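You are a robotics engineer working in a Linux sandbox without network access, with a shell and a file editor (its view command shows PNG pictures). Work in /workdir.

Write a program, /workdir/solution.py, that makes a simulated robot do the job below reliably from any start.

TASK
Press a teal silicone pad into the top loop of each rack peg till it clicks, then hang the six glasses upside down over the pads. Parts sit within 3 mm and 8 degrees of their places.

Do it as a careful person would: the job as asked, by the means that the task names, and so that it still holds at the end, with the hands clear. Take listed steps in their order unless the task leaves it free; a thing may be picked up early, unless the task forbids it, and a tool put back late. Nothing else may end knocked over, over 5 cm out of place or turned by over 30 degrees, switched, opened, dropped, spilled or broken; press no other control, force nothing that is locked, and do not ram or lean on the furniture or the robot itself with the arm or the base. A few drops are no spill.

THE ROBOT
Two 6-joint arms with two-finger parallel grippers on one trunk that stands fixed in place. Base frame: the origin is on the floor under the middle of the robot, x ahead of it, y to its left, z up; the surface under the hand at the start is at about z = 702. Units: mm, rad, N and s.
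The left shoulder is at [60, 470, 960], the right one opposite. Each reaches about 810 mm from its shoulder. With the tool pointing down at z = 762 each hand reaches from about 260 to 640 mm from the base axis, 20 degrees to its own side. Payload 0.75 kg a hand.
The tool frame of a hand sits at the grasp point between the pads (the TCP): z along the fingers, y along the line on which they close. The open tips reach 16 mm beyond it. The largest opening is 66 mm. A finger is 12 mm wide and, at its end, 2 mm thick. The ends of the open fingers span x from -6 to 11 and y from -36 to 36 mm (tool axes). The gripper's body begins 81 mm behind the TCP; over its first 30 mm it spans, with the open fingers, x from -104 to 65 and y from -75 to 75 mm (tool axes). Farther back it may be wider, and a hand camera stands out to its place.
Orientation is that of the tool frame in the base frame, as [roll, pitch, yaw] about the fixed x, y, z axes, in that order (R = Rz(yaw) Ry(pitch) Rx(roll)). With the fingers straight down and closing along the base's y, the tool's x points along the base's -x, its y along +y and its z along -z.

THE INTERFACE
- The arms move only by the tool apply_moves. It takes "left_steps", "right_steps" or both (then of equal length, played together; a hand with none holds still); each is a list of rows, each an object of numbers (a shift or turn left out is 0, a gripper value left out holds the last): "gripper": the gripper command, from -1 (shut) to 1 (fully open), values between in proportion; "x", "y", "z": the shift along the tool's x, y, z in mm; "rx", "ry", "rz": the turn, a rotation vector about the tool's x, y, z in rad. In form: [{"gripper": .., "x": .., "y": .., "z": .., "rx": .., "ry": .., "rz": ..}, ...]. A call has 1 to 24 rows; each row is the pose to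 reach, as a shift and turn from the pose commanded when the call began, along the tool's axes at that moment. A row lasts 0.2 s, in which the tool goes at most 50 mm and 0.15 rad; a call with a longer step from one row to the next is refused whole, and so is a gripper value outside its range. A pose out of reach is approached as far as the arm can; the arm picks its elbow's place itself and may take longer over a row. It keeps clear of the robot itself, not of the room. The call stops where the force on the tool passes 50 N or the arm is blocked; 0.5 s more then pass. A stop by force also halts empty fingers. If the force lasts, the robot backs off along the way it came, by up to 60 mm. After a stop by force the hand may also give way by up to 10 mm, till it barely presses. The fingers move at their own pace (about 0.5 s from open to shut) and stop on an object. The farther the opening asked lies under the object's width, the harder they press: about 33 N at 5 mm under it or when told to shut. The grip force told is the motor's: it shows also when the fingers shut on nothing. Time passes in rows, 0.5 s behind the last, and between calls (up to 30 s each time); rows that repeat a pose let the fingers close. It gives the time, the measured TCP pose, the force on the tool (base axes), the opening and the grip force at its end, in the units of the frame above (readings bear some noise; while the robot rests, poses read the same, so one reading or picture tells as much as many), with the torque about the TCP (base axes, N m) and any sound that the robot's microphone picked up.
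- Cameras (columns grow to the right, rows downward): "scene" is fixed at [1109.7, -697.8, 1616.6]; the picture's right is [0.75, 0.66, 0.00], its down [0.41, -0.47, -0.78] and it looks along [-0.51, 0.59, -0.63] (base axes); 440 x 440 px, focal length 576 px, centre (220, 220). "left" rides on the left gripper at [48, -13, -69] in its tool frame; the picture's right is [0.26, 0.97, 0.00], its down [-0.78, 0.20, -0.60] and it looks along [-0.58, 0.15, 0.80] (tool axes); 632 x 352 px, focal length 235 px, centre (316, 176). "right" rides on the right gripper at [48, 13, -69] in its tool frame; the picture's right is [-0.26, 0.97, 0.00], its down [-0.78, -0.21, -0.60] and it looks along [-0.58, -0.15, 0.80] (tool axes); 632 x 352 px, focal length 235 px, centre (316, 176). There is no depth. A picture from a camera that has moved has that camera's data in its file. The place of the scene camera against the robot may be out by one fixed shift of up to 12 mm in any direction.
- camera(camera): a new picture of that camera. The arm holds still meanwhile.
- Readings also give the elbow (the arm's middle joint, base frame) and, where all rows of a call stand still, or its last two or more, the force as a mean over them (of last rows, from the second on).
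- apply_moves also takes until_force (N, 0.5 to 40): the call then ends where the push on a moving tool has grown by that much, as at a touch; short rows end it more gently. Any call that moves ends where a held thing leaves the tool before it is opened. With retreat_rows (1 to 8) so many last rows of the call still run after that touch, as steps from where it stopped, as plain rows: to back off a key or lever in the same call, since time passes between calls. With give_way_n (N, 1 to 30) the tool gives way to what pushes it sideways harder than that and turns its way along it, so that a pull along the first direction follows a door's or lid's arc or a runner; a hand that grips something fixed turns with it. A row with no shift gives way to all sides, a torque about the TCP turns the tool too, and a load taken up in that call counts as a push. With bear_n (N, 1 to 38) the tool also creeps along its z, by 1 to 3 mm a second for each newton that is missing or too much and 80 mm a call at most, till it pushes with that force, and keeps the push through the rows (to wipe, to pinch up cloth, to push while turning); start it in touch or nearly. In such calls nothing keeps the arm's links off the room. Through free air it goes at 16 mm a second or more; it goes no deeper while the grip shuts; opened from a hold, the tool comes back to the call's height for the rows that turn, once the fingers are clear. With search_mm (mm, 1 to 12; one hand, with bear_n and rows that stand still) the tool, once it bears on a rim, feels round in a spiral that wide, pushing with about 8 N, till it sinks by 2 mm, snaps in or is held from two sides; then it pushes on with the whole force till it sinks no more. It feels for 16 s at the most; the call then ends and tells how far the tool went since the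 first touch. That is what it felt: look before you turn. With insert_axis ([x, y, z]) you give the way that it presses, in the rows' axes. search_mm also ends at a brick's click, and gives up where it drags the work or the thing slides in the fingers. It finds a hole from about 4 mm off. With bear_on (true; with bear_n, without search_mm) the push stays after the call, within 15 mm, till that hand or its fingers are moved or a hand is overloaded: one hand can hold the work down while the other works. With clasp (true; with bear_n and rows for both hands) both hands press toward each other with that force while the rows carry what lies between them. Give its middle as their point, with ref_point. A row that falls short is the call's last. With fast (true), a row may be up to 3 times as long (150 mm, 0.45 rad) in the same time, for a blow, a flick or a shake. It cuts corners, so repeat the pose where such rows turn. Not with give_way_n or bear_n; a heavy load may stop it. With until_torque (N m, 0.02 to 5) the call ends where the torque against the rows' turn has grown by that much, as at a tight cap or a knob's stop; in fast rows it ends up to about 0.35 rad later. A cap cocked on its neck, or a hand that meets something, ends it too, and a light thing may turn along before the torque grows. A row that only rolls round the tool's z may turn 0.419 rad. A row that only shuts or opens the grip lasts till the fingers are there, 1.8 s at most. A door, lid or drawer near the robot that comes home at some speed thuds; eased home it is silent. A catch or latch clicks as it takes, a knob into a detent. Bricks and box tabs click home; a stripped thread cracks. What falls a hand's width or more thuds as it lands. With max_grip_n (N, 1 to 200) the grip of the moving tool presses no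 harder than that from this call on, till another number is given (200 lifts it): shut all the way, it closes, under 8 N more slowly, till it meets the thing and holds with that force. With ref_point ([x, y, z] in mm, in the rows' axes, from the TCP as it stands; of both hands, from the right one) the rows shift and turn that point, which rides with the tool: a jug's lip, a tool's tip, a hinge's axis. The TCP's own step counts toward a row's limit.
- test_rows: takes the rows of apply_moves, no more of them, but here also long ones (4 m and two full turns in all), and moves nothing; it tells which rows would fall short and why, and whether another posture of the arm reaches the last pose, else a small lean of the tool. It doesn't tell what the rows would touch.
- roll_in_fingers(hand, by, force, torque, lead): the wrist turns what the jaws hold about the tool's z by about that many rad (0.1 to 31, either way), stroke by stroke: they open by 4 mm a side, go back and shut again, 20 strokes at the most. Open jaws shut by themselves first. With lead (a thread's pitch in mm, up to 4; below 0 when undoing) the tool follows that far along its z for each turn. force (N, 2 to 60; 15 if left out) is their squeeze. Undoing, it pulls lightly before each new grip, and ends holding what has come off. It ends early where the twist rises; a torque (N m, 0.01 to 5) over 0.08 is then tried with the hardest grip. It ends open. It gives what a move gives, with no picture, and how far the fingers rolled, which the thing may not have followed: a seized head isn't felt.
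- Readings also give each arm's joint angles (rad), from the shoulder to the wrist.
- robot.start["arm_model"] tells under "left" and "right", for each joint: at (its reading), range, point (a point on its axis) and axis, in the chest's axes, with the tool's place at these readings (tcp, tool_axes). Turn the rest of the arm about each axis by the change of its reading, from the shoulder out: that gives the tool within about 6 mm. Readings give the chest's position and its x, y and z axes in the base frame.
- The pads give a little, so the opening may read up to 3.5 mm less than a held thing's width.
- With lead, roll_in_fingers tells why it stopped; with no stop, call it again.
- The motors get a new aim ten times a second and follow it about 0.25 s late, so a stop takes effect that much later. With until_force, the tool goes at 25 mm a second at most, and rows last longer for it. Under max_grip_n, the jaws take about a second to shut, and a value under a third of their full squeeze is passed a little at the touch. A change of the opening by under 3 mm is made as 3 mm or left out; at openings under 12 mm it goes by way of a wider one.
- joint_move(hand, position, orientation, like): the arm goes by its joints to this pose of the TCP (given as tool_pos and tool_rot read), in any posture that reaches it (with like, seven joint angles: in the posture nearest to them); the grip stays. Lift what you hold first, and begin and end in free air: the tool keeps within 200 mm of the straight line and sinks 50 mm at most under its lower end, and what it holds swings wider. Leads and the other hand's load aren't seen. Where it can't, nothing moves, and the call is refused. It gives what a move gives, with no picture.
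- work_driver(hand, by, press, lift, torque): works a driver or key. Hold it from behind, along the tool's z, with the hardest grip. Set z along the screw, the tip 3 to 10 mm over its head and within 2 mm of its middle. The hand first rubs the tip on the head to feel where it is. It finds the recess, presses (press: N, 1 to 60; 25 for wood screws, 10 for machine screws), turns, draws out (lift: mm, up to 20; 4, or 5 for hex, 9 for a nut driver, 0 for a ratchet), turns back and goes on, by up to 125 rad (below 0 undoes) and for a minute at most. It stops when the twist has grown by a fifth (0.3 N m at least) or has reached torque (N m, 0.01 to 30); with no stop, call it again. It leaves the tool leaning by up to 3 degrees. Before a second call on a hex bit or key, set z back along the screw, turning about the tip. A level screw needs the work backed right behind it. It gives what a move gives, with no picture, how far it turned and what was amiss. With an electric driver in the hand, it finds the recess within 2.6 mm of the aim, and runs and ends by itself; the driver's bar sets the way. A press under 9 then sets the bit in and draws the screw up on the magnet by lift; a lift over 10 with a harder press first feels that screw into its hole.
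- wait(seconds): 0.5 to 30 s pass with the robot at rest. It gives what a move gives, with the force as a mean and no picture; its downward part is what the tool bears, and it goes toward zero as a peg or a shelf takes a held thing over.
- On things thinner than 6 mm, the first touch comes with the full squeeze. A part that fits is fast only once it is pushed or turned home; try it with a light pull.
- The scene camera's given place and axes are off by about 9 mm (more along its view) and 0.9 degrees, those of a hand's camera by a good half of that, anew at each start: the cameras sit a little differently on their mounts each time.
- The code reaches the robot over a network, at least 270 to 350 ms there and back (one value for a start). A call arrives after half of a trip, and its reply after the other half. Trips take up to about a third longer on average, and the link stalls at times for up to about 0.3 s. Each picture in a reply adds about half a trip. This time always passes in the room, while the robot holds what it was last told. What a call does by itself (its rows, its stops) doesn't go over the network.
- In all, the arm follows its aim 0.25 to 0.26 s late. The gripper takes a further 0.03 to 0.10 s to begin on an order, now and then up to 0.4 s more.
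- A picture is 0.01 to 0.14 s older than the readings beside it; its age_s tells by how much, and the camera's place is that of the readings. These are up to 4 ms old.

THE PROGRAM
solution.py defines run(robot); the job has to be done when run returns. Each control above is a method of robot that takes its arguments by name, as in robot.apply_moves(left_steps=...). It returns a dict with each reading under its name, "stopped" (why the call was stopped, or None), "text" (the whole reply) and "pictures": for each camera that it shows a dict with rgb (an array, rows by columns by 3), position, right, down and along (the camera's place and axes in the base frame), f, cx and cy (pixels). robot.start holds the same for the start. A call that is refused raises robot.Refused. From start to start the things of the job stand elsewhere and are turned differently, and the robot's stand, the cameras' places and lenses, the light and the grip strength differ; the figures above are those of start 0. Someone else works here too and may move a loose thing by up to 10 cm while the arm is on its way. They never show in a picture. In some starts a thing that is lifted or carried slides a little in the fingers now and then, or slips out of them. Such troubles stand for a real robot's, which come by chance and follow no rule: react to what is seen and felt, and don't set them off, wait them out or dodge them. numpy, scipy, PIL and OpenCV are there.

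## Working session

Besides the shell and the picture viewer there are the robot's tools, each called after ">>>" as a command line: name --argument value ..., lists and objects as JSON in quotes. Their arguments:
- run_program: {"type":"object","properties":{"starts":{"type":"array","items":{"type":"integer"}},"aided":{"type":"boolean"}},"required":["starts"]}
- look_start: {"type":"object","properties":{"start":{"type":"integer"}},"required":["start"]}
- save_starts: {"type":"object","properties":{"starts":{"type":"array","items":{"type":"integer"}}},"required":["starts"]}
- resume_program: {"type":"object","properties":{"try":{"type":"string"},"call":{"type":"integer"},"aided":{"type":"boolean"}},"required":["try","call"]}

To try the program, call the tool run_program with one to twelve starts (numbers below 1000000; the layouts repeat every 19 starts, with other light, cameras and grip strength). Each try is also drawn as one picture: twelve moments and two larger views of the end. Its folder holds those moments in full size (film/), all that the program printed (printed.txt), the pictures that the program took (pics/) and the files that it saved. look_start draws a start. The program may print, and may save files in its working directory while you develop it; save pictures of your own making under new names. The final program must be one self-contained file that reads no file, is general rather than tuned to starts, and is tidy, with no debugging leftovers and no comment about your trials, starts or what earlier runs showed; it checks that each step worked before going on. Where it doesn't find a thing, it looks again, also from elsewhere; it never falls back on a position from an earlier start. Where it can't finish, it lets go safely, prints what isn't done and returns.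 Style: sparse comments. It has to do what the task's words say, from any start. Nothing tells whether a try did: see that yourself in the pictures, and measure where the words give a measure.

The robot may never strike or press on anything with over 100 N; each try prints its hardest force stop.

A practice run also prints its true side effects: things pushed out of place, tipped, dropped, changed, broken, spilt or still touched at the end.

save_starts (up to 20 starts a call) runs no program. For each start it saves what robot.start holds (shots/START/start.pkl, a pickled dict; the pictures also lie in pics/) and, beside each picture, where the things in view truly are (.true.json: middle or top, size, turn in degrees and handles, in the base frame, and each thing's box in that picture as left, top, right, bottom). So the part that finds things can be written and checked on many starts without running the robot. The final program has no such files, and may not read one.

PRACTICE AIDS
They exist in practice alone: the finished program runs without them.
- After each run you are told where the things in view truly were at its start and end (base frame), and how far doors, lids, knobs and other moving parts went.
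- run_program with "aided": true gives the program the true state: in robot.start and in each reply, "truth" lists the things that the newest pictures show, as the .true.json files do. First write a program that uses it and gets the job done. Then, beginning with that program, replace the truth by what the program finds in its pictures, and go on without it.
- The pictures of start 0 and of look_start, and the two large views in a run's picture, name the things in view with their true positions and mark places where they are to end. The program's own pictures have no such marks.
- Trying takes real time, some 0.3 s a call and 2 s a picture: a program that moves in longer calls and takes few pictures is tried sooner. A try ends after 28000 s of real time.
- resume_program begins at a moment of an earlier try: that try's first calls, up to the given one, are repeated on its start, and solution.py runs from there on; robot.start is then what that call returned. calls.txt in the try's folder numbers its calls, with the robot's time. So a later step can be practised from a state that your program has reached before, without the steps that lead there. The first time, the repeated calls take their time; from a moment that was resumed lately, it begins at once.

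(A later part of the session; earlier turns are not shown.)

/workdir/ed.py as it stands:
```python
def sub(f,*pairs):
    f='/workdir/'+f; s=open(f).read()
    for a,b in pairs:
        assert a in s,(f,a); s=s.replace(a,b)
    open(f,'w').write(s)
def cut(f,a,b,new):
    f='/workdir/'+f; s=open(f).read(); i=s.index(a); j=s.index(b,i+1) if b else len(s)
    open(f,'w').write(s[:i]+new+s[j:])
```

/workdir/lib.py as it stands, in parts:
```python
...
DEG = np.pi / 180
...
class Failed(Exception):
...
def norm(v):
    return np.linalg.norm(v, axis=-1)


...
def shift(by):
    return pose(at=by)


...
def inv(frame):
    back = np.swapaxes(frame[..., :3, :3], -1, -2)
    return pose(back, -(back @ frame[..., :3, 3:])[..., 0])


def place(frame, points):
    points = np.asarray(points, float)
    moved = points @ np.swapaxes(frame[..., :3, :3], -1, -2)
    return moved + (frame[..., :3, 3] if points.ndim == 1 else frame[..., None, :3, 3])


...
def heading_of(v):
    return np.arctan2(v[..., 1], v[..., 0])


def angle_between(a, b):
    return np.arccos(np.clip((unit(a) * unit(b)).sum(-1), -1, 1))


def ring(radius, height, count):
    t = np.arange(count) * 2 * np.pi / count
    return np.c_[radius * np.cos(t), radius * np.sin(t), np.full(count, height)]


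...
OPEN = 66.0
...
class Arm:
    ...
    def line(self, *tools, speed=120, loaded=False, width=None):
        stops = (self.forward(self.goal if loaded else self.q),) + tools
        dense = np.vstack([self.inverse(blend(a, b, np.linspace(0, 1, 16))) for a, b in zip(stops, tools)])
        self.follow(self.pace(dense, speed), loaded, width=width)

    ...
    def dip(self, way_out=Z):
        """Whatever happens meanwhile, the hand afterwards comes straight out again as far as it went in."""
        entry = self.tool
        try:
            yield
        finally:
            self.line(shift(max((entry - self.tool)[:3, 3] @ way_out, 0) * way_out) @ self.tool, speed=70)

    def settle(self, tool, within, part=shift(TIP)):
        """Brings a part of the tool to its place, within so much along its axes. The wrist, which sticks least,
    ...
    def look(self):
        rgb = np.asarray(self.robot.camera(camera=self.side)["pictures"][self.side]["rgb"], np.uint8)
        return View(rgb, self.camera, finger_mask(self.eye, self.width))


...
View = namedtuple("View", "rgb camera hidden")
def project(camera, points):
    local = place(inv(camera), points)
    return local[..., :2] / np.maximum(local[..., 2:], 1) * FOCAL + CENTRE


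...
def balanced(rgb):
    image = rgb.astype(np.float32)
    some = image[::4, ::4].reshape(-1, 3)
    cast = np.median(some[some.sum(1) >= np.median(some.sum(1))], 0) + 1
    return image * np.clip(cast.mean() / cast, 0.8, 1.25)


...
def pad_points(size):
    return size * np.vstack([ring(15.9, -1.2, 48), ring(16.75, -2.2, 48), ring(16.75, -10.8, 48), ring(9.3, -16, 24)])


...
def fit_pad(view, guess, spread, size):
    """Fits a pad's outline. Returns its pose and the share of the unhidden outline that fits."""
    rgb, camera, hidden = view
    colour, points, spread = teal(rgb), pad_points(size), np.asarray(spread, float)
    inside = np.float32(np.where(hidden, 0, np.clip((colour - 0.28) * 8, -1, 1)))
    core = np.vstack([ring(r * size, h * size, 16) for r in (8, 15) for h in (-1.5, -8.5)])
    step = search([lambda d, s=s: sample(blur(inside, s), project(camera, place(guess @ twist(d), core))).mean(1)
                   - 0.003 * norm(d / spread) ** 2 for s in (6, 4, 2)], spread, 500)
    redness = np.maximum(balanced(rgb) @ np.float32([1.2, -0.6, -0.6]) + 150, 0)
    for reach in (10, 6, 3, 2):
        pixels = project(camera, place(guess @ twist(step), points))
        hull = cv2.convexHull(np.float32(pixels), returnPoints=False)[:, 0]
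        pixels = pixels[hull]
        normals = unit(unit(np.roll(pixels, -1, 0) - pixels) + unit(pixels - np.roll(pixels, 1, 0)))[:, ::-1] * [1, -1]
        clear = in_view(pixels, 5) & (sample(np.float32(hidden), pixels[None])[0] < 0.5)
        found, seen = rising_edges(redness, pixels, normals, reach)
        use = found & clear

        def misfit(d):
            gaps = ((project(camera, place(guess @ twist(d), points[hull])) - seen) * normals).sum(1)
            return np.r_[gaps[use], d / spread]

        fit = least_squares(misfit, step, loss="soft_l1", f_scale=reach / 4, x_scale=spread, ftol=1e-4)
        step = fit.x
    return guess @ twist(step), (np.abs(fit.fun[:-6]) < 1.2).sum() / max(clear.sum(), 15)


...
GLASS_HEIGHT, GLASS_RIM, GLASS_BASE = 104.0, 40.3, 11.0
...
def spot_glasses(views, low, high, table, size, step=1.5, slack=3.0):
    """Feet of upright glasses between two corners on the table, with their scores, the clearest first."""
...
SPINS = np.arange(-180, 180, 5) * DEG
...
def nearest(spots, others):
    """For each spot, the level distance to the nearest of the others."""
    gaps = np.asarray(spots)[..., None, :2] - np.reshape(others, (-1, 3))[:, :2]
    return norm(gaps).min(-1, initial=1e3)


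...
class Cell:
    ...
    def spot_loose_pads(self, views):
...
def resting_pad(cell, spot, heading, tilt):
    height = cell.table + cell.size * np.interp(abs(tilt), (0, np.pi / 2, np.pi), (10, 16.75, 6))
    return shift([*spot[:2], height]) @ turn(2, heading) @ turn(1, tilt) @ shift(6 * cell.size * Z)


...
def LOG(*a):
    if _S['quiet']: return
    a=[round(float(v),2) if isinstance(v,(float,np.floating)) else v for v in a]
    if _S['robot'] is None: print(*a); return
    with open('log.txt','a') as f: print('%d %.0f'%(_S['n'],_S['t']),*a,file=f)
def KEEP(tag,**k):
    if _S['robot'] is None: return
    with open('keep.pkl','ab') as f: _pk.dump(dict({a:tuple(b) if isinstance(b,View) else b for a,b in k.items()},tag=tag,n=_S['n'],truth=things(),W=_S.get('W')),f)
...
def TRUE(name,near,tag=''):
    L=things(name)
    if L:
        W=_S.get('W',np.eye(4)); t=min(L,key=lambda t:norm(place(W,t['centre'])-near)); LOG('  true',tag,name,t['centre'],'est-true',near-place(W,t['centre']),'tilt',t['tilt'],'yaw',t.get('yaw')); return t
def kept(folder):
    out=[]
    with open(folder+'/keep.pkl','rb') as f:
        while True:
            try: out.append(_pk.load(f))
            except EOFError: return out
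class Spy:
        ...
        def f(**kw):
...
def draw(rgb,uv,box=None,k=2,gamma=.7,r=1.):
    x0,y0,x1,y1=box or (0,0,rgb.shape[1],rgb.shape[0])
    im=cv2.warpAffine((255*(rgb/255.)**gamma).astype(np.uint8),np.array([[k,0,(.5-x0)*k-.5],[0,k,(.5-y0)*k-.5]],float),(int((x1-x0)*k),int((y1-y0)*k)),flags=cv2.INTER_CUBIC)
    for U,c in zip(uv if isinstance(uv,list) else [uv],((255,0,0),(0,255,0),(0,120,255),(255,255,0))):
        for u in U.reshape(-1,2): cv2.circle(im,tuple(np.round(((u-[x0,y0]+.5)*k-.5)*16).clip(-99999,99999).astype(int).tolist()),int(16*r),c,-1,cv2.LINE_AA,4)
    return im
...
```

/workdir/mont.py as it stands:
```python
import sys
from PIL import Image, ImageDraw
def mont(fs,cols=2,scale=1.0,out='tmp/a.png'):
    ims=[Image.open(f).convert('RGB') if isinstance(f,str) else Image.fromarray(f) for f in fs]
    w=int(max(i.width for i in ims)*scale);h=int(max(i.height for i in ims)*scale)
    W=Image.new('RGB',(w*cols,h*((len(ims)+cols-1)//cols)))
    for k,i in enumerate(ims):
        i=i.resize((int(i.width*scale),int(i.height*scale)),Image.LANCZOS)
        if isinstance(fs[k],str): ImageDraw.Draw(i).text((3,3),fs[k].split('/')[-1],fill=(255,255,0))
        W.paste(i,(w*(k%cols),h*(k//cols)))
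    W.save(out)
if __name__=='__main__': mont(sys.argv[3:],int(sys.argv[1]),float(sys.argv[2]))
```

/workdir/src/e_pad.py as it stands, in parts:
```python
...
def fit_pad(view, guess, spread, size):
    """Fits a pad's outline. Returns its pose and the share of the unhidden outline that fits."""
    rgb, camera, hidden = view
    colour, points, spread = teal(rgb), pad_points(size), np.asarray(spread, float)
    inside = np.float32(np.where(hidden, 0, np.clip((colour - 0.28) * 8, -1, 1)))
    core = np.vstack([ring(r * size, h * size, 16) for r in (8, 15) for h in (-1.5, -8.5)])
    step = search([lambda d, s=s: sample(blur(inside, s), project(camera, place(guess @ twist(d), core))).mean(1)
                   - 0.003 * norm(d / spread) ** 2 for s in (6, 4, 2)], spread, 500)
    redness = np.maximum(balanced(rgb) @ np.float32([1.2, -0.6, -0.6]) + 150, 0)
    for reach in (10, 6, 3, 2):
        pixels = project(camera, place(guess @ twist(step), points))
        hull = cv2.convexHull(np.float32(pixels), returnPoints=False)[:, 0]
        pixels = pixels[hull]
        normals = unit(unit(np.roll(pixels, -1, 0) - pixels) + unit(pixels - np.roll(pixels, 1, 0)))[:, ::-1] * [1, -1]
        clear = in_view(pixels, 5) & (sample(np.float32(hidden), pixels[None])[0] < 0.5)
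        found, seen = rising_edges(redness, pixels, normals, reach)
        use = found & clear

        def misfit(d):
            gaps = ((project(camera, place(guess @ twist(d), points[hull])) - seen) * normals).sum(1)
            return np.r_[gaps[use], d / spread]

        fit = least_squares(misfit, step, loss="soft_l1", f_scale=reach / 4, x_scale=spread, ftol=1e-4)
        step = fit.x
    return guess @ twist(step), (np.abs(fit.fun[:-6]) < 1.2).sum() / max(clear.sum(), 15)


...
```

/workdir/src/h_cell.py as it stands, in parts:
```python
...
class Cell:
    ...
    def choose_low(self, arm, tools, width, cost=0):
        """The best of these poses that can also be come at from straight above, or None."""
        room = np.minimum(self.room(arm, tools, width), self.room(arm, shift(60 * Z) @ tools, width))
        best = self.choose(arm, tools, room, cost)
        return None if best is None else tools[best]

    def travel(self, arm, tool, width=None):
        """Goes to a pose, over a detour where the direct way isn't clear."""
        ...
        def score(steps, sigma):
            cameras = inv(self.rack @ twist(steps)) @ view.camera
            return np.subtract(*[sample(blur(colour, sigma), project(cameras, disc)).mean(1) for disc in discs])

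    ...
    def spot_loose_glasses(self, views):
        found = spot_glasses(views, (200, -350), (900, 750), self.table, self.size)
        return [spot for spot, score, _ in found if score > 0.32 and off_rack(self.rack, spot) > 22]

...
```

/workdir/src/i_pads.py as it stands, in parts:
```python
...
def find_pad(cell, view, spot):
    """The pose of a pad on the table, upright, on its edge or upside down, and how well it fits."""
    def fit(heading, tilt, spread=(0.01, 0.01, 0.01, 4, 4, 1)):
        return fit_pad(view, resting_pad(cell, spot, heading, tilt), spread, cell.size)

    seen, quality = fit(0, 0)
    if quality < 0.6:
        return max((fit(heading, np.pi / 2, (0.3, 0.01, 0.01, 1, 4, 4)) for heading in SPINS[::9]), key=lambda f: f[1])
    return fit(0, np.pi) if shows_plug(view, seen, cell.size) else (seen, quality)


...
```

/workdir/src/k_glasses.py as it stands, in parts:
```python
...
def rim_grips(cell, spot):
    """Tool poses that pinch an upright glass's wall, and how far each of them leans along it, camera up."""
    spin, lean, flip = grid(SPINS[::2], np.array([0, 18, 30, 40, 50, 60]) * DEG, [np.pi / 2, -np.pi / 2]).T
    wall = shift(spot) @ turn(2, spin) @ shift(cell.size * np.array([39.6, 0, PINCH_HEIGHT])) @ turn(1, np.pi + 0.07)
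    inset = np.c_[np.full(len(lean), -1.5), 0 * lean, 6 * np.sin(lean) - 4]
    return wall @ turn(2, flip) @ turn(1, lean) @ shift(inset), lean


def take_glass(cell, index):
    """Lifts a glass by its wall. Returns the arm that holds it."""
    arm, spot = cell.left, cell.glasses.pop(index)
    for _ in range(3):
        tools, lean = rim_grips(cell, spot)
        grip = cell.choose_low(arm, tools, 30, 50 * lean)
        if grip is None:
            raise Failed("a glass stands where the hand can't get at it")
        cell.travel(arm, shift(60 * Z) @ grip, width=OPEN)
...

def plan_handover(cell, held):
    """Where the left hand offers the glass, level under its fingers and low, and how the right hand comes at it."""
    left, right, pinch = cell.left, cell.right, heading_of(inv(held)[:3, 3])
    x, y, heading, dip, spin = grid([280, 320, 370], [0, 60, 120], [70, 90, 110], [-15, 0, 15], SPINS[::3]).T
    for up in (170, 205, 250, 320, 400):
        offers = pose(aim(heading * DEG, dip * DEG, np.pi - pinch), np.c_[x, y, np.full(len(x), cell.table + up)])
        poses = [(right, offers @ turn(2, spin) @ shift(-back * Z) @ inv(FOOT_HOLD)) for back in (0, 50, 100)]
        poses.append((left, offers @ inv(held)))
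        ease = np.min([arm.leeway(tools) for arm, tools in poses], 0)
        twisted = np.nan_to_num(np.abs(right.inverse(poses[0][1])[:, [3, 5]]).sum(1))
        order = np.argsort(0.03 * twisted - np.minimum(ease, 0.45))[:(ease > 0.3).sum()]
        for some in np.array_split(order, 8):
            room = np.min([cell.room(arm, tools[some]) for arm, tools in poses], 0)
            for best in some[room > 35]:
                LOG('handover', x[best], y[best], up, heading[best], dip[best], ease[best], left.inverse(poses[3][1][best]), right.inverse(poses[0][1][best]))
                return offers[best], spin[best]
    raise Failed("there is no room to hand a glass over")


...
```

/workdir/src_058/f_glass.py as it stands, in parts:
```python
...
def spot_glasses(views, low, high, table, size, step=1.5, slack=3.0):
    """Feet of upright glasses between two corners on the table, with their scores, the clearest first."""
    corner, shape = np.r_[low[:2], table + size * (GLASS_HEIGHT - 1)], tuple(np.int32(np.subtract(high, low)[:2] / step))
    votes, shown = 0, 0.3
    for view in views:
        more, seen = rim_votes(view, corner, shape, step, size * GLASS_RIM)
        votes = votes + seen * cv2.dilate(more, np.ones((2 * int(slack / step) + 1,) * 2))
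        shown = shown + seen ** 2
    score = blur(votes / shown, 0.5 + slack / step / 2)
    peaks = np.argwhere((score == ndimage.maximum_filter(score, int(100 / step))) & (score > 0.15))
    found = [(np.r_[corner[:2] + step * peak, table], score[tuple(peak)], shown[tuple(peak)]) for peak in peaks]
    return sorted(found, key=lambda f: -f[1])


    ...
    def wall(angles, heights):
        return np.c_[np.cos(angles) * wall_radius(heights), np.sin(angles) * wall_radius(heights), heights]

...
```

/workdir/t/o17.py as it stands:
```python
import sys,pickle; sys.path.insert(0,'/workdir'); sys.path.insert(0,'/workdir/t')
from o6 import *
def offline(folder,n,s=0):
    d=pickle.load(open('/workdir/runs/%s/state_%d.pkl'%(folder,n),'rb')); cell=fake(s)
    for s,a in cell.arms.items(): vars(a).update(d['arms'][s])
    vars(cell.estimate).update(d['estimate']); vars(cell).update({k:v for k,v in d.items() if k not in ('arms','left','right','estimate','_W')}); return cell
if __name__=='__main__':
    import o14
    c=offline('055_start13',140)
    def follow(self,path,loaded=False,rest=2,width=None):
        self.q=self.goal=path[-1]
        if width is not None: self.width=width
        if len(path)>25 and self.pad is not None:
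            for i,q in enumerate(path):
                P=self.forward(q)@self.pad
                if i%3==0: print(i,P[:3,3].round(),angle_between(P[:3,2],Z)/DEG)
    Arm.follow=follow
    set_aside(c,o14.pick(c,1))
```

>>> resume_program --try "058_start5" --call 181 --aided true

```text
start 5: the program ran to its end; ended at 750 s after 179 calls; force stops 0; side effects: glass was dropped, not set down; glass was dropped, not set down; glass was dropped, not set down; picture: runs/061_start5/film.png
truly, at the start (base frame, mm): embossed glass middle [338.0, 382.0, 760.0], turned -51.0 degrees; embossed glass middle [445.0, 406.0, 760.0], turned -40.0 degrees; embossed glass middle [374.0, 209.0, 760.0], turned -25.0 degrees; embossed glass middle [564.0, 245.0, 760.0], turned 26.0 degrees; embossed glass middle [613.0, 392.0, 760.0], turned 177.0 degrees; embossed glass middle [683.0, 274.0, 760.0], turned -176.0 degrees; silicone pad middle [438.0, -33.0, 716.0], turned 43.0 degrees; silicone pad middle [620.0, -156.0, 716.0], turned 8.0 degrees; silicone pad middle [318.0, -181.0, 716.0], turned -61.0 degrees; silicone pad middle [529.0, -166.0, 716.0], turned 99.0 degrees; silicone pad middle [589.0, -231.0, 716.0], turned 113.0 degrees; silicone pad middle [531.0, -259.0, 716.0], turned 123.0 degrees; glass rack middle [573.0, 38.0, 823.0], turned -74.0 degrees; drip tray middle [573.0, 38.0, 716.0], turned -74.0 degrees
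truly, at the end (base frame, mm): embossed glass middle [335.0, 401.0, 760.0], turned -52.0 degrees; embossed glass middle [445.0, 406.0, 760.0], turned -40.0 degrees; embossed glass middle [234.0, 267.0, 746.0], turned -103.0 degrees; embossed glass middle [415.0, 289.0, 747.0], turned 76.0 degrees; embossed glass middle [613.0, 392.0, 760.0], turned 177.0 degrees; embossed glass middle [683.0, 274.0, 760.0], turned -176.0 degrees; silicone pad middle [258.0, -114.0, 716.0], turned -132.0 degrees; silicone pad middle [273.0, -382.0, 716.0], turned 94.0 degrees; silicone pad middle [257.0, 17.0, 716.0], turned -134.0 degrees; silicone pad middle [386.0, -240.0, 725.0], turned 147.0 degrees; silicone pad middle [256.0, -49.0, 716.0], turned 166.0 degrees; glass rack middle [573.0, 38.0, 823.0], turned -74.0 degrees; drip tray middle [573.0, 38.0, 716.0], turned -74.0 degrees
```

```bash
cd /workdir && ./L 061
```

```text
/workdir/runs/061_start5
186 388 pad right [391.06 -144.89 707.6 ] [-0.02 1.36 -18.58] 1.0 lean 0.0 [-0. -0. -1.]
189 397 pad right [390.97 -145.64 708.5 ] [-0.09 -0.75 0.9 ] 1.0 lean 41.0 [0. 0. -1.]
191 400 between [0.21 0.22 0.12] 1.0
192 402 gripped 31.0
194 405 held [0.33 0.24 2.01] 1.0 31.0
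194 405 aside [269. -403. 726.17] lean 49.14
201 422 [(353.0, -221.0, 0), (269.0, -398.0, 90), (386.0, -240.0, 90), (363.0, -170.0, 180), (346.0, -326.0, 0)]
203 428 pad right [394.17 -537.94 707.23] [-2.12 0.31 -18.95] 1.0 lean 0.0 [0. 0. -1.]
205 433 pad right [394.7 -537.46 708.74] [0.53 0.48 1.51] 1.0 lean 41.0 [-0. 0. -1.]
208 438 between [-0.01 -0.15 -0.27] 1.0
209 440 gripped 31.0
211 442 held [0.46 0.05 1.56] 1.0 31.0
211 442 aside [280. -469. 726.17] lean 49.43
218 461 [(353.0, -221.0, 0), (269.0, -398.0, 90), (277.0, -472.0, 90), (386.0, -240.0, 90), (363.0, -170.0, 180), (346.0, -326.0, 0)]
220 467 pad right [363.41 -171.94 707.64] [-0.69 1.33 -18.54] 1.0 lean 0.0 [-0. 0. -1.]
222 472 pad right [363.19 -172.33 709.93] [-0.22 -0.39 2.29] 1.0 lean 41.0 [0. -0. -1.]
225 476 between [0.1 -0.04 -0.68] 1.0
226 479 gripped 31.0
228 481 held [0.5 0.19 1.15] 1.0 31.0
228 481 aside [302. -535. 726.17] lean 49.06
235 500 [(353.0, -221.0, 0), (269.0, -398.0, 90), (386.0, -240.0, 90), (303.0, -537.0, 90), (346.0, -326.0, 0)]
237 506 pad right [391.66 -235.82 726.55] [4.53 7.43 0.38] 0.98 lean 0.0 [0.53 0.85 -0. ]
237 506 x a pad lies where no hand can get at it
239 509 pad right [352.25 -222.76 722.01] [-1.87 1.51 -4.17] 0.88 lean 0.0 
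241 512 between [1.73 -1.01 3.82] 0.86
242 514 gripped 31.0
244 517 held [0.79 0.26 -1.07] 0.97 31.0
244 517 aside [258. -117. 726.17] lean 0.47
251 534 [(258.0, -115.0, 0), (269.0, -398.0, 90), (386.0, -240.0, 90), (346.0, -326.0, 0)]
253 539 pad right [346. -328.05 725.21] [-1.18 1.22 -0.96] 1.0 lean 0.0 
255 542 between [-0.28 0.3 0.55] 1.0
256 544 gripped 31.0
258 547 held [0.25 0.19 -0.6 ] 0.97 31.0
258 547 aside [258. -51. 726.17] lean 0.24
264 562 [(258.0, -115.0, 0), (269.0, -398.0, 90), (277.0, -472.0, 90), (386.0, -240.0, 90), (303.0, -537.0, 90), (258.0, -49.0, 0)]
266 567 pad right [268.84 -408.4 726.11] [-0.16 -5.4 -0.06] 0.91 lean 15.0 [0. -1. -0.]
269 575 pad right [269.12 -407.3 725.27] [0.28 1.1 -0.84] 0.91 lean 41.0 [0.01 -0.99 -0.14]
271 577 pad right [268.94 -407.09 723.07] [-0.18 0.21 -2.19] 0.93 lean 41.0 [-0.01 -0.99 -0.11]
274 582 between [-1.28 3.92 -10.21] 0.6
275 585 x a pad has moved
277 589 pad right [275.98 -464.72 726.18] [-4.02 4.28 0.01] 1.0 lean 15.0 [-0.09 1. 0.01]
280 597 pad right [275.78 -465.29 726.45] [-0.21 -0.56 0.27] 1.0 lean 41.0 [-0.08 1. 0.01]
283 601 between [-0.05 -0.02 0.02] 0.87
284 604 gripped 31.0
286 606 held [-1.88 0.3 0.29] 1.0 31.0
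286 606 aside [258. 15. 726.17] lean 49.1
293 623 [(258.0, -115.0, 0), (269.0, -398.0, 90), (256.0, 22.0, 0), (386.0, -240.0, 90), (303.0, -537.0, 90), (258.0, -49.0, 0)]
295 629 pad right [303.48 -529.9 725.11] [1.48 5.1 -1.07] 0.85 lean 15.0 [0.11 0.99 -0. ]
297 634 pad right [303.44 -529.99 726.71] [-0.04 -0.09 1.6 ] 1.0 lean 41.0 [0.09 1. 0.01]
300 639 between [-0.62 0.24 -0.13] 0.85
301 641 gripped 31.0
303 644 held [-1.4 0.3 0.14] 0.96 31.0
303 644 aside [269. -403. 726.17] lean 48.22
312 666 [(258.0, -115.0, 0), (273.0, -382.0, 180), (256.0, 22.0, 0), (386.0, -240.0, 90), (267.0, -405.0, 51), (258.0, -49.0, 0)]
315 674 pad right [258.67 -117.25 724.79] [0.67 -0.25 -1.38] 1.0 lean 0.0 
321 682 between [-0.73 0.13 0.76] 0.96
322 685 gripped 31.0
324 688 held [0.09 0.23 -1.15] 0.97 31.0
324 688 aside [258. -117. 726.17] lean 0.03
330 699 [(258.0, -114.0, 0), (273.0, -382.0, 180), (256.0, 22.0, 0), (386.0, -240.0, 90), (267.0, -405.0, 51), (258.0, -49.0, 0)]
332 702 pad right [259.96 -50.86 724.59] [1.96 0.14 -1.58] 1.0 lean 0.0 
337 709 between [-0.64 0.42 1.04] 0.96
338 711 gripped 31.0
340 714 held [0.56 0.25 -0.9 ] 0.94 31.0
340 714 aside [258. -51. 726.17] lean 0.6
346 726 [(258.0, -114.0, 0), (273.0, -382.0, 180), (256.0, 22.0, 0), (386.0, -240.0, 90), (256.0, -49.0, 0)]
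348 729 pad right [257.74 19.84 724.71] [-0.26 4.84 -1.46] 1.0 lean 0.0 
351 733 between [-1.09 0.35 1.12] 0.94
352 736 gripped 31.0
354 738 held [0.46 0.2 -1.07] 0.97 31.0
354 738 aside [258. 15. 726.17] lean 0.13
360 750 [(258.0, -114.0, 0), (273.0, -382.0, 180), (257.0, 17.0, 0), (386.0, -240.0, 90), (256.0, -49.0, 0)]
```

```bash
cd /workdir && cat > /tmp/a.py <<'EOF'
import sys; sys.path.insert(0,'/workdir/t')
from o17 import *
from mont import mont
ims=[]; c=offline('058_start5',181)
for k in kept('/workdir/runs/061_start5'):
    if k['tag'] in('pad','between') and abs(k['seen'][2,2])<.5:
        v=View(*k['view']); p=project(v.camera,k['seen'][:3,3]).round(); U=[project(v.camera,place(k['seen'],pad_points(c.size)[::2]))]
        if k['tag']=='pad':
            spots=c.spot_loose_pads([v]); spot=spots[np.argmin(nearest(spots,k['seen'][:3,3]))]
            F=[fit_pad(v,resting_pad(c,spot,h,np.pi/2),(0.3, 0.01, 0.01, 1, 4, 4),c.size) for h in SPINS[::9]]
            print(k['n'],spot,[(round(heading_of(f[:3,2])/DEG),round(float(q),2)) for f,q in F])
        ims.append(draw(v.rgb,U,box=(p[0]-55,p[1]-55,p[0]+55,p[1]+55),k=3))
mont(ims[:8],4)
EOF
python /tmp/a.py
```

```text
237 [ 346.76 -327.63  726.17] [(-145, 0.68), (-144, 0.68), (-144, 0.68), (28, 0.77), (32, 0.95), (34, 0.8), (34, 0.72), (177, 0.35)]
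266 [ 269.29 -399.9   726.17] [(95, 0.5), (-90, 0.91), (-90, 0.91), (-90, 0.91), (-90, 0.91), (91, 0.53), (94, 0.5), (94, 0.47)]
269 [ 268.98 -399.39  726.17] [(-90, 0.89), (-89, 0.85), (-90, 0.81), (-90, 0.84), (-90, 0.91), (89, 0.51), (93, 0.55), (93, 0.52)]
271 [ 269.04 -399.52  726.17] [(-91, 0.91), (-91, 0.93), (-90, 0.91), (-90, 0.93), (-91, 0.91), (89, 0.64), (91, 0.57), (89, 0.52)]
277 [ 277.01 -473.88  726.17] [(95, 1.0), (-84, 0.37), (-82, 0.47), (-79, 0.42), (-79, 0.47), (95, 1.0), (95, 1.0), (95, 1.0)]
280 [ 276.84 -474.14  726.17] [(95, 1.0), (-89, 0.35), (-89, 0.37), (-86, 0.37), (-86, 0.37), (94, 1.0), (94, 1.0), (95, 1.0)]
295 [ 302.4  -532.46  726.17] [(-96, 0.79), (-96, 0.75), (-95, 0.75), (-95, 0.75), (84, 0.85), (84, 0.85), (84, 0.85), (84, 0.85)]
297 [ 303.05 -538.91  726.17] [(-97, 0.38), (-98, 0.38), (-93, 0.4), (-93, 0.4), (85, 1.0), (85, 1.0), (85, 1.0), (85, 0.98)]
```

View /workdir/tmp/a.png

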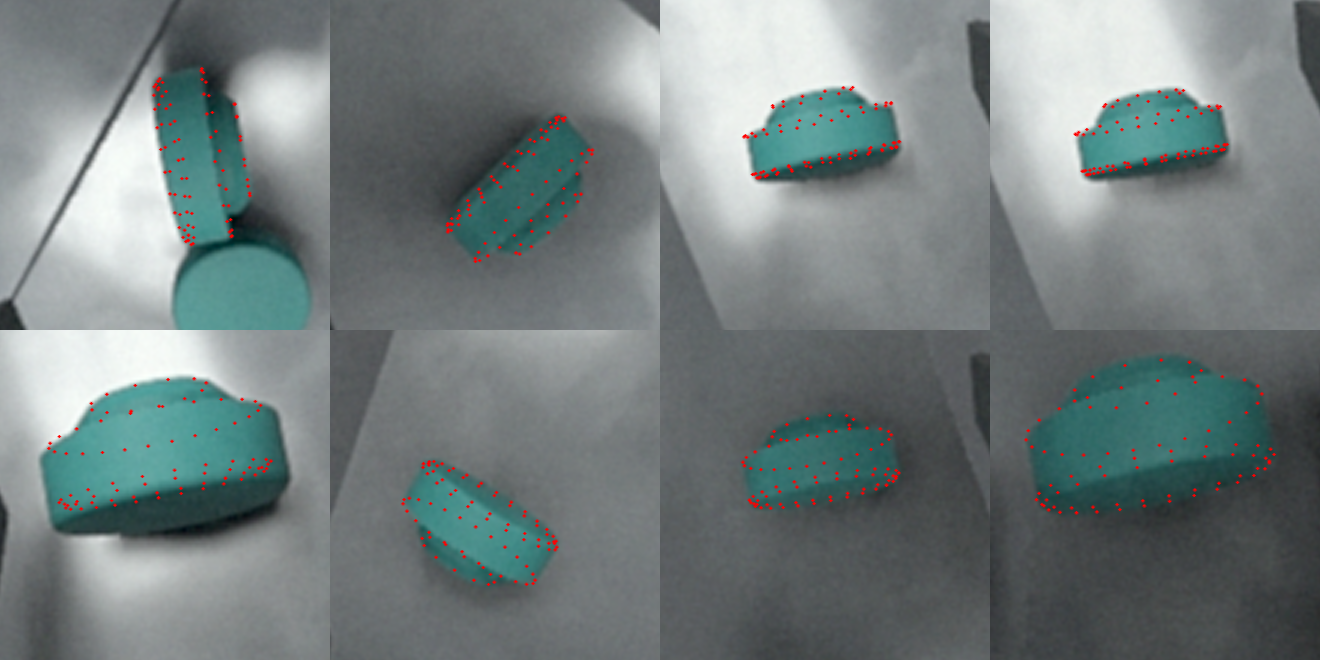

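```bash
cd /workdir && cat > /tmp/a.py <<'EOF'
import sys,glob,inspect; sys.path.insert(0,'/workdir')
from lib import *
import lib
src=inspect.getsource(fit_pad); V={'old':fit_pad}
for name,new in (('mix',"np.maximum(balanced(rgb) @ np.float32([1.2, -0.6, -0.6]) + 150, 0) + 250*np.clip(0.36-colour,0,0.33)"),('norm',"150 + 300*np.clip(0.4-colour,0,0.38)")):
    G=dict(vars(lib)); exec(src.replace("np.maximum(balanced(rgb) @ np.float32([1.2, -0.6, -0.6]) + 150, 0)",new),G); V[name]=G['fit_pad']
S=dict(pad=(0.01, 0.01, 0.01, 4, 4, 1),between=(0.002, 0.002, 0.002, 1.5, 1.5, 1),held=(0.002, 0.002, 0.002, 2.5, 0.7, 1.5))
for d in '048_start2 050_start9 055_start13 055_start4 055_start6 058_start10 058_start7 061_start5'.split():
    K=kept('/workdir/runs/'+d)
    for tag in ('pad','held'):
        R={n:[] for n in V}
        for k in [k for k in K if k['tag']==tag][:12]:
            for n,f in V.items():
                p,q=f(View(*k['view']),k['seen'],S[tag],k['size']); c=k['view'][1]; R[n].append(np.r_[(p-k['seen'])[:3,3]@(k['seen'][:3,:3] if tag=='held' else np.eye(3)),q])
        print(d[4:],tag,*[(np.mean(r,0),round(np.min(r,0)[3],2)) for r in R.values()])
EOF
python /tmp/a.py | sed 's/array//g; s/np.float64//g; s/  */ /g; s/[()]//g'
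```

```text
start2 pad [-0.01, 0. , 0.04, 0.99], 0.92 [-0.24, 0.1 , 1.92, 1. ], 1.0 [-0.28, 0.14, 2.36, 1. ], 1.0
start2 held [ 0. , -0. , -0.01, 0.9 ], 0.79 [-0.1 , -0. , 0.21, 0.88], 0.72 [-0.08, -0.03, 0.18, 0.89], 0.75
start9 pad [ 0.03, 0.01, -0.14, 0.98], 0.9 [-0.4 , -0. , 2.32, 1. ], 1.0 [-0.42, 0.04, 2.58, 1. ], 0.98
start9 held [-0.01, 0.01, 0.01, 0.95], 0.86 [-0.13, 0.02, 0.27, 0.94], 0.88 [-0.09, 0. , 0.23, 0.93], 0.88
start13 pad [0. , 0.01, 0.11, 0.95], 0.88 [-0.24, 0.32, 2.91, 1. ], 1.0 [-0.27, 0.39, 3.54, 1. ], 1.0
start13 held [ 0.02, -0.01, -0.06, 0.95], 0.88 [-0.23, 0.09, 0.49, 0.96], 0.87 [-0.25, 0.09, 0.57, 0.95], 0.87
start4 pad [ 0.01, -0. , -0.06, 0.74], 0.0 [-0.12, 0.06, 1.47, 0.75], 0.0 [-0.13, 0.08, 1.64, 0.75], 0.0
start4 held [ 0. , 0. , -0.02, 0.98], 0.88 [-0.05, -0.01, 0.17, 0.97], 0.88 [ 0. , -0.02, 0.07, 0.96], 0.88
start6 pad [-0.02, 0. , 0.12, 0.99], 0.94 [-0.41, 0. , 2.06, 1. ], 1.0 [-0.44, 0.02, 2.38, 1. ], 1.0
start6 held [ 0.02, -0.01, -0.03, 0.98], 0.88 [-0.16, -0. , 0.31, 0.96], 0.87 [-0.16, -0.01, 0.3 , 0.95], 0.84
start10 pad [-0.02, -0.03, 0.1 , 0.98], 0.94 [-0.55, -0.47, 2.08, 1. ], 1.0 [-0.62, -0.51, 2.42, 1. ], 1.0
start10 held [ 0. , -0. , -0.01, 1. ], 0.97 [-0.09, -0.03, 0.12, 0.99], 0.92 [-0.03, -0.04, 0.03, 0.98], 0.89
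start7 pad [0. , 0.01, 0.04, 0.98], 0.96 [-0.05, 0.52, 2.5 , 1. ], 1.0 [-0.06, 0.73, 3.53, 1. ], 1.0
start7 held [-0.01, 0. , 0.02, 0.99], 0.97 [-0.19, 0.06, 0.53, 1. ], 1.0 [-0.23, 0.06, 0.66, 1. ], 1.0
start5 pad [-0.04, 0.14, -0.96, 0.97], 0.88 [ 0.06, -0.21, 0.48, 0.96], 0.69 [ 0.07, -0.22, 0.48, 0.95], 0.68
start5 held [-0.01, 0.02, -0.01, 0.99], 0.94 [-0.14, 0.06, 0.07, 0.99], 0.96 [-0.07, 0.07, -0. , 0.99], 0.96
```

```bash
cd /workdir && cat > /tmp/e1.py <<'EOF'
import sys; sys.path.insert(0,'/workdir')
from ed import *
sub('src/e_pad.py',('''    redness = np.maximum(balanced(rgb) @ np.float32([1.2, -0.6, -0.6]) + 150, 0)
''','''    redness = np.maximum(balanced(rgb) @ np.float32([1.2, -0.6, -0.6]) + 150, 0) + 250 * np.clip(0.36 - colour, 0, 0.26)
'''))
sub('src/i_pads.py',('spread=(0.01, 0.01, 0.01, 4, 4, 1)','spread=(0.002, 0.002, 0.002, 4, 4, 0.3)'),('(0.3, 0.01, 0.01, 1, 4, 4)) for heading in SPINS[::9]), key=lambda f: f[1])','(0.3, 0.002, 0.002, 0.3, 4, 4)) for heading in SPINS[::9]),\n                   key=lambda f: f[1])'))
EOF
python /tmp/e1.py; python build.py; cat > /tmp/a.py <<'EOF'
import sys; sys.path.insert(0,'/workdir/t')
from o17 import *
for d,n in (('061_start5',0),('055_start13',85),('050_start9',0)):
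  import glob
  f='058_start5' if d[:3]=='061' else d
  c=offline(f,min(int(x.split('_')[-1][:-4]) for x in glob.glob('/workdir/runs/%s/state_*'%f))); R=[];B=[]
  for k in kept('/workdir/runs/'+d):
    if k['tag']=='pad':
        p,q=find_pad(c,View(*k['view']),place(k['seen'],-6*Z)); R.append(np.r_[(p-k['seen'])[:3,3],q,p[2,2]])
    if k['tag']=='between':
        s,q=fit_pad(View(*k['view']),p,(0.002, 0.002, 0.002, 1.5, 1.5, 1), c.size); B.append(np.r_[(s-p)[:3,3],q])
  print(d,np.mean(R,0),np.min(R,0),np.array(R)[:,4].round()); B and print(np.mean(B,0),np.min(B,0),np.max(B,0))
EOF
python /tmp/a.py
```

```text
061_start5 [-0.14 -0.85  1.3   0.96 -0.05] [ -1.48 -12.24  -0.31   0.76  -1.  ] [-1. -1. -1. -1. -1. -1.  0.  1.  1.  0. -0. -0.  0.  0.  0.  0.  1.  1.  1.]
[-0.09  0.07 -0.43  0.92] [-0.66 -0.4  -1.64  0.64] [0.31 0.38 0.45 1.  ]
055_start13 [-0.1   0.12  1.14  1.    1.  ] [-0.77 -0.51 -0.26  1.    1.  ] [1. 1. 1. 1. 1. 1. 1. 1. 1. 1. 1.]
[-0.03  0.2   0.29  0.91] [-0.52 -0.31 -0.34  0.  ] [0.41 1.07 1.13 1.  ]
050_start9 [-0.34 -0.12  1.71  1.    1.  ] [-0.89 -1.84  0.36  1.    1.  ] [1. 1. 1. 1. 1. 1. 1. 1. 1. 1. 1. 1.]
```

```bash
cd /workdir && cat > t/o23.py <<'EOF'
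import sys,glob; sys.path.insert(0,'/workdir')
from lib import *
from mont import mont
ims=[]
for d in sorted(sum([glob.glob('/workdir/runs/%s*'%a) for a in sys.argv[1:]],[])):
    for k in kept(d):
        if k['tag']=='rim':
            v=View(*k['view']); spot=k['guess'][:3,3]
            F=spot_glasses([v],spot-90,spot+90,k['table'],k['size'],0.75,0)
            print(d[14:],k['n'],[((f[0]-spot)[:2].round(1).tolist(),round(float(f[1]),2)) for f in F[:3]])
            ims.append(draw(v.rgb,project(v.camera,spot+k['size']*ring(GLASS_RIM,103,40)),k=.9))
mont(ims[:4],2)
EOF
python t/o23.py 057 058
```

```text
057_start13 91 [([-0.8, 0.0], 0.35)]
057_start13 103 [([0.8, 0.0], 0.35)]
057_start13 117 [([0.0, 0.0], 0.4), ([-90.0, -21.8], 0.15)]
058_start10 145 [([0.0, -0.8], 0.43)]
058_start10 157 [([-1.5, 0.0], 0.28)]
058_start10 169 [([0.0, 0.8], 0.37)]
058_start5 152 [([0.8, 0.0], 0.22)]
058_start5 163 [([-0.8, 0.0], 0.24)]
058_start5 175 [([0.0, 0.0], 0.25)]
058_start7 169 [([0.0, 0.0], 0.42)]
058_start7 180 [([0.0, 0.0], 0.34)]
058_start7 191 [([0.0, 0.0], 0.41)]
```

View /workdir/tmp/a.png

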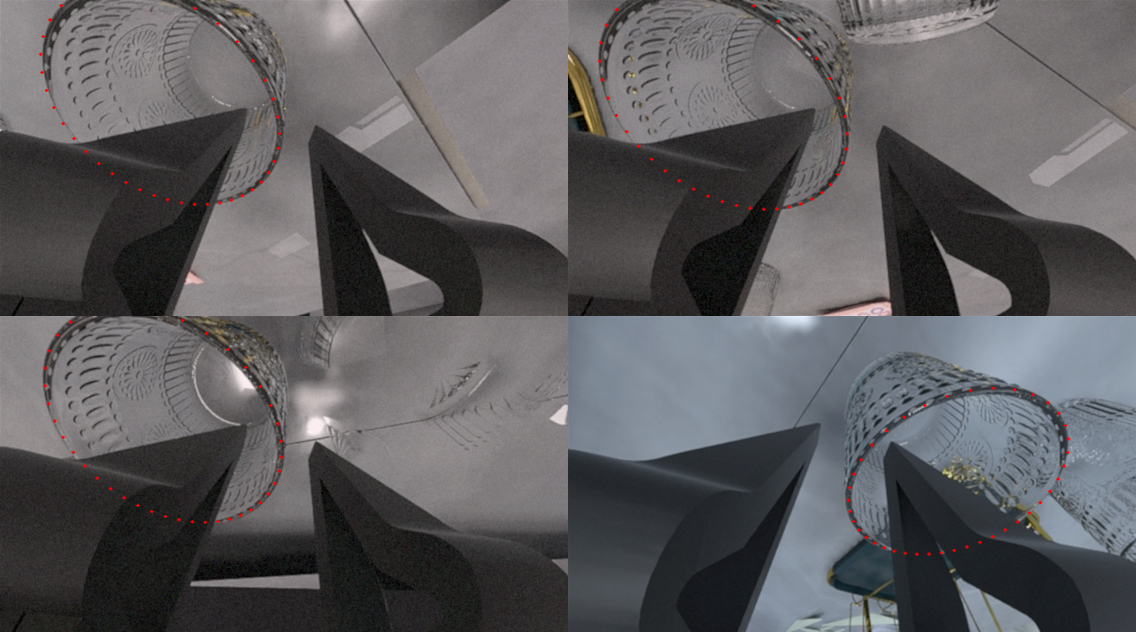

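```bash
cd /workdir && cat > /tmp/e1.py <<'EOF'
import sys; sys.path.insert(0,'/workdir')
from ed import *
sub('src/f_glass.py',(', score[tuple(peak)], shown[tuple(peak)]) for',', score[tuple(peak)]) for'))
sub('src/h_cell.py',('for spot, score, _ in found','for spot, score in found'))
cut('src/k_glasses.py','def take_glass','def plan_handover','''def find_rim(cell, spot, least):
    """Where the left camera sees a glass stand, near a spot, or None."""
    view = cell.left.look()
    found = spot_glasses([view], spot - 110, spot + 110, cell.table, cell.size, 0.75, 0)
    LOG('  rim', spot, [(f[0] - spot, round(float(f[1]), 2)) for f in found[:2]])
    KEEP('rim', view=view, guess=shift(spot), size=cell.size, table=cell.table)
    return next((other for other, score in found if score > least and nearest(other, cell.glasses) > 50), None)


def take_glass(cell, index):
    """Lifts a glass by its wall. Returns the arm that holds it."""
    arm, spot = cell.left, cell.glasses.pop(index)
    for _ in range(3):
        tools, lean = rim_grips(cell, spot)
        grip = cell.choose_low(arm, tools, 30, 50 * lean)
        if grip is None:
            raise Failed("a glass stands where the hand can't get at it")
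        LOG('glass', spot, 'lean', angle_between(grip[:3, 2], -Z) / DEG)
        cell.travel(arm, shift(60 * Z) @ grip, width=OPEN)
        seen = find_rim(cell, spot, 0.27)
        if seen is None:
            raise Failed("a glass isn't where it was seen")
        moved, spot = seen - spot, seen
        if norm(moved) < 12:
            break
    else:
        raise Failed("a glass isn't made out")
    grip = shift(moved) @ grip
    TRUE('embossed', spot + 52 * Z)
    with arm.dip():
        for height in (32, 1.5):
            arm.line(shift(height * Z) @ grip, speed=50, width=30)
            seen = find_rim(cell, spot, 0.2)
            if seen is not None and norm(seen - spot) > 8:
                raise Failed("a glass has moved")
        arm.settle(grip, (2.5, 1.2, 2))
        arm.glass = inv(arm.tool) @ shift(spot)
        arm.glass[1, 3] = place(inv(grip), spot)[1]
        arm.grip(0)
    LOG('  pinch', arm.width)
    if arm.width < 1.2:
        raise Failed("a glass wasn't gripped")
    return arm


''')
EOF
python /tmp/e1.py; python build.py
```

```text
(no output)
```

>>> run_program --starts '[0,14,17]' --aided true

```text
start 0: the program ran to its end; ended at 1330 s after 651 calls; force stops 0; side effects: none; picture: runs/062_start0/film.png
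truly, at the start (base frame, mm): embossed glass middle [382.0, 405.0, 754.0], turned -75.0 degrees; embossed glass middle [507.0, 433.0, 754.0], turned -70.0 degrees; embossed glass middle [414.0, 233.0, 754.0], turned -18.0 degrees; embossed glass middle [552.0, 224.0, 754.0], turned 31.0 degrees; embossed glass middle [694.0, 382.0, 754.0], turned 76.0 degrees; embossed glass middle [756.0, 221.0, 754.0], turned -162.0 degrees; silicone pad middle [433.0, -37.0, 709.0], turned 77.0 degrees; silicone pad middle [472.0, -287.0, 709.0], turned -97.0 degrees; silicone pad middle [320.0, -17.0, 709.0], turned -104.0 degrees; silicone pad middle [406.0, -137.0, 709.0], turned 27.0 degrees; silicone pad middle [473.0, -222.0, 709.0], turned 86.0 degrees; silicone pad middle [531.0, -302.0, 709.0], turned -85.0 degrees; glass rack middle [574.0, 17.0, 816.0], turned -85.0 degrees; drip tray middle [574.0, 17.0, 709.0], turned -85.0 degrees; folded paper middle [580.0, -283.0, 707.0], its own corners [[577.0, -220.0, 714.0], [576.0, -346.0, 702.0], [583.0, -346.0, 702.0], [583.0, -220.0, 714.0]], 100% lying open
truly, at the end (base frame, mm): embossed glass middle [382.0, 405.0, 754.0], turned -75.0 degrees; embossed glass middle [507.0, 433.0, 754.0], turned -70.0 degrees; embossed glass middle [414.0, 233.0, 754.0], turned -18.0 degrees; embossed glass middle [552.0, 224.0, 754.0], turned 31.0 degrees; embossed glass middle [694.0, 382.0, 754.0], turned 76.0 degrees; embossed glass middle [756.0, 221.0, 754.0], turned -162.0 degrees; silicone pad middle [517.0, -91.0, 871.0], turned -36.0 degrees; silicone pad middle [494.0, 95.0, 871.0], turned 157.0 degrees; silicone pad middle [621.0, 111.0, 871.0], turned -116.0 degrees; silicone pad middle [506.0, 1.0, 871.0],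 turned 65.0 degrees; silicone pad middle [633.0, 17.0, 871.0], turned 123.0 degrees; silicone pad middle [644.0, -75.0, 871.0], turned -57.0 degrees; crisp box middle [517.0, -528.0, 724.0], turned -106.0 degrees
truly, parts that move: tea box flap turns from 0 (shut) to 160 (open) degrees: 147.8 at the start, 147.8 to 147.8 on the way, 147.8 at the end
Gave up a step: a pad wasn't found
Not done: 1 pads aren't in
Not done: 6 glasses aren't hung

start 14: the program ran to its end; ended at 1251 s after 587 calls; force stops 1, the hardest at 50 N; side effects: none; picture: runs/062_start14/film.png
truly, at the start (base frame, mm): embossed glass middle [410.0, 402.0, 749.0], turned -104.0 degrees; embossed glass middle [528.0, 443.0, 749.0], turned -64.0 degrees; embossed glass middle [444.0, 263.0, 749.0], turned -15.0 degrees; embossed glass middle [564.0, 204.0, 749.0], turned 24.0 degrees; embossed glass middle [653.0, 365.0, 749.0], turned 98.0 degrees; embossed glass middle [725.0, 223.0, 749.0], turned 86.0 degrees; silicone pad middle [457.0, -197.0, 705.0], turned -126.0 degrees; silicone pad middle [433.0, 13.0, 705.0], turned 116.0 degrees; silicone pad middle [363.0, -257.0, 705.0], turned 82.0 degrees; silicone pad middle [433.0, 126.0, 705.0], turned 74.0 degrees; silicone pad middle [438.0, -79.0, 705.0], turned -30.0 degrees; silicone pad middle [489.0, -284.0, 705.0], turned -123.0 degrees; glass rack middle [579.0, 20.0, 811.0], turned -84.0 degrees; drip tray middle [579.0, 20.0, 705.0], turned -84.0 degrees; folded paper middle [587.0, -280.0, 702.0], its own corners [[584.0, -217.0, 710.0], [584.0, -343.0, 697.0], [592.0, -343.0, 697.0], [590.0, -217.0, 710.0]], 100% lying open
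truly, at the end (base frame, mm): embossed glass middle [410.0, 402.0, 749.0], turned -104.0 degrees; embossed glass middle [528.0, 443.0, 749.0], turned -64.0 degrees; embossed glass middle [444.0, 263.0, 749.0], turned -15.0 degrees; embossed glass middle [564.0, 204.0, 749.0], turned 24.0 degrees; embossed glass middle [653.0, 365.0, 749.0], turned 98.0 degrees; embossed glass middle [725.0, 223.0, 749.0], turned 86.0 degrees; silicone pad middle [639.0, 17.0, 866.0], turned -90.0 degrees; silicone pad middle [651.0, -75.0, 866.0], turned 48.0 degrees; silicone pad middle [267.0, -102.0, 705.0], turned -116.0 degrees; silicone pad middle [628.0, 110.0, 866.0], turned 28.0 degrees; silicone pad middle [501.0, 95.0, 866.0], turned -76.0 degrees; crisp box middle [527.0, -526.0, 718.0], turned -105.0 degrees
truly, parts that move: tea box flap turns from 0 (shut) to 160 (open) degrees: 128.7 at the start, 128.7 to 128.7 on the way, 128.7 at the end
Gave up a step: a pad doesn't sit right between the fingers
Not done: 3 pads aren't in
Not done: 6 glasses aren't hung

start 17: the program ran to its end; ended at 1382 s after 658 calls; force stops 5, the hardest at 50 N; side effects: none; picture: runs/062_start17/film.png
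truly, at the start (base frame, mm): embossed glass middle [369.0, 39.0, 763.0], turned 106.0 degrees; embossed glass middle [344.0, 448.0, 763.0], turned 0.0 degrees; embossed glass middle [403.0, 315.0, 763.0], turned 163.0 degrees; embossed glass middle [509.0, 199.0, 763.0], turned 33.0 degrees; embossed glass middle [706.0, 352.0, 763.0], turned 50.0 degrees; embossed glass middle [718.0, 195.0, 763.0], turned 98.0 degrees; silicone pad middle [380.0, -131.0, 720.0], turned 99.0 degrees; silicone pad middle [488.0, -194.0, 720.0], turned 101.0 degrees; silicone pad middle [353.0, -373.0, 720.0], turned 4.0 degrees; silicone pad middle [601.0, -157.0, 720.0], turned -21.0 degrees; silicone pad middle [534.0, -326.0, 720.0], turned -28.0 degrees; silicone pad middle [495.0, -270.0, 720.0], turned -51.0 degrees; glass rack middle [554.0, 20.0, 824.0], turned -75.0 degrees; drip tray middle [554.0, 20.0, 720.0], turned -75.0 degrees
truly, at the end (base frame, mm): embossed glass middle [312.0, 47.0, 763.0], turned 106.0 degrees; embossed glass middle [344.0, 448.0, 763.0], turned 0.0 degrees; embossed glass middle [403.0, 315.0, 763.0], turned 163.0 degrees; embossed glass middle [509.0, 199.0, 763.0], turned 33.0 degrees; embossed glass middle [706.0, 352.0, 763.0], turned 50.0 degrees; embossed glass middle [718.0, 195.0, 763.0], turned 98.0 degrees; silicone pad middle [639.0, -60.0, 877.0], turned 127.0 degrees; silicone pad middle [270.0, -95.0, 720.0], turned 61.0 degrees; silicone pad middle [587.0, 115.0, 877.0], turned 15.0 degrees; silicone pad middle [277.0, -406.0, 720.0], turned 31.0 degrees; silicone pad middle [613.0, 27.0, 877.0], turned 28.0 degrees; silicone pad middle [297.0, -481.0, 720.0], turned -82.0 degrees
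truly, parts that move: tea box flap turns from 0 (shut) to 160 (open) degrees: 130.6 at the start, 130.6 to 130.6 on the way, 130.6 at the end; bottle flip cap turns from 0 (shut) to 150 (open) degrees: 140.8 at the start, 140.8 to 140.8 on the way, 140.8 at the end
Gave up a step: the right arm was stopped in row 3 (right hand): the force on the tool passed its limit at 50 N (the readings are from after the stop); the commanded pose is now the measured one
Not done: 4 pads aren't in
Not done: 6 glasses aren't hung
```

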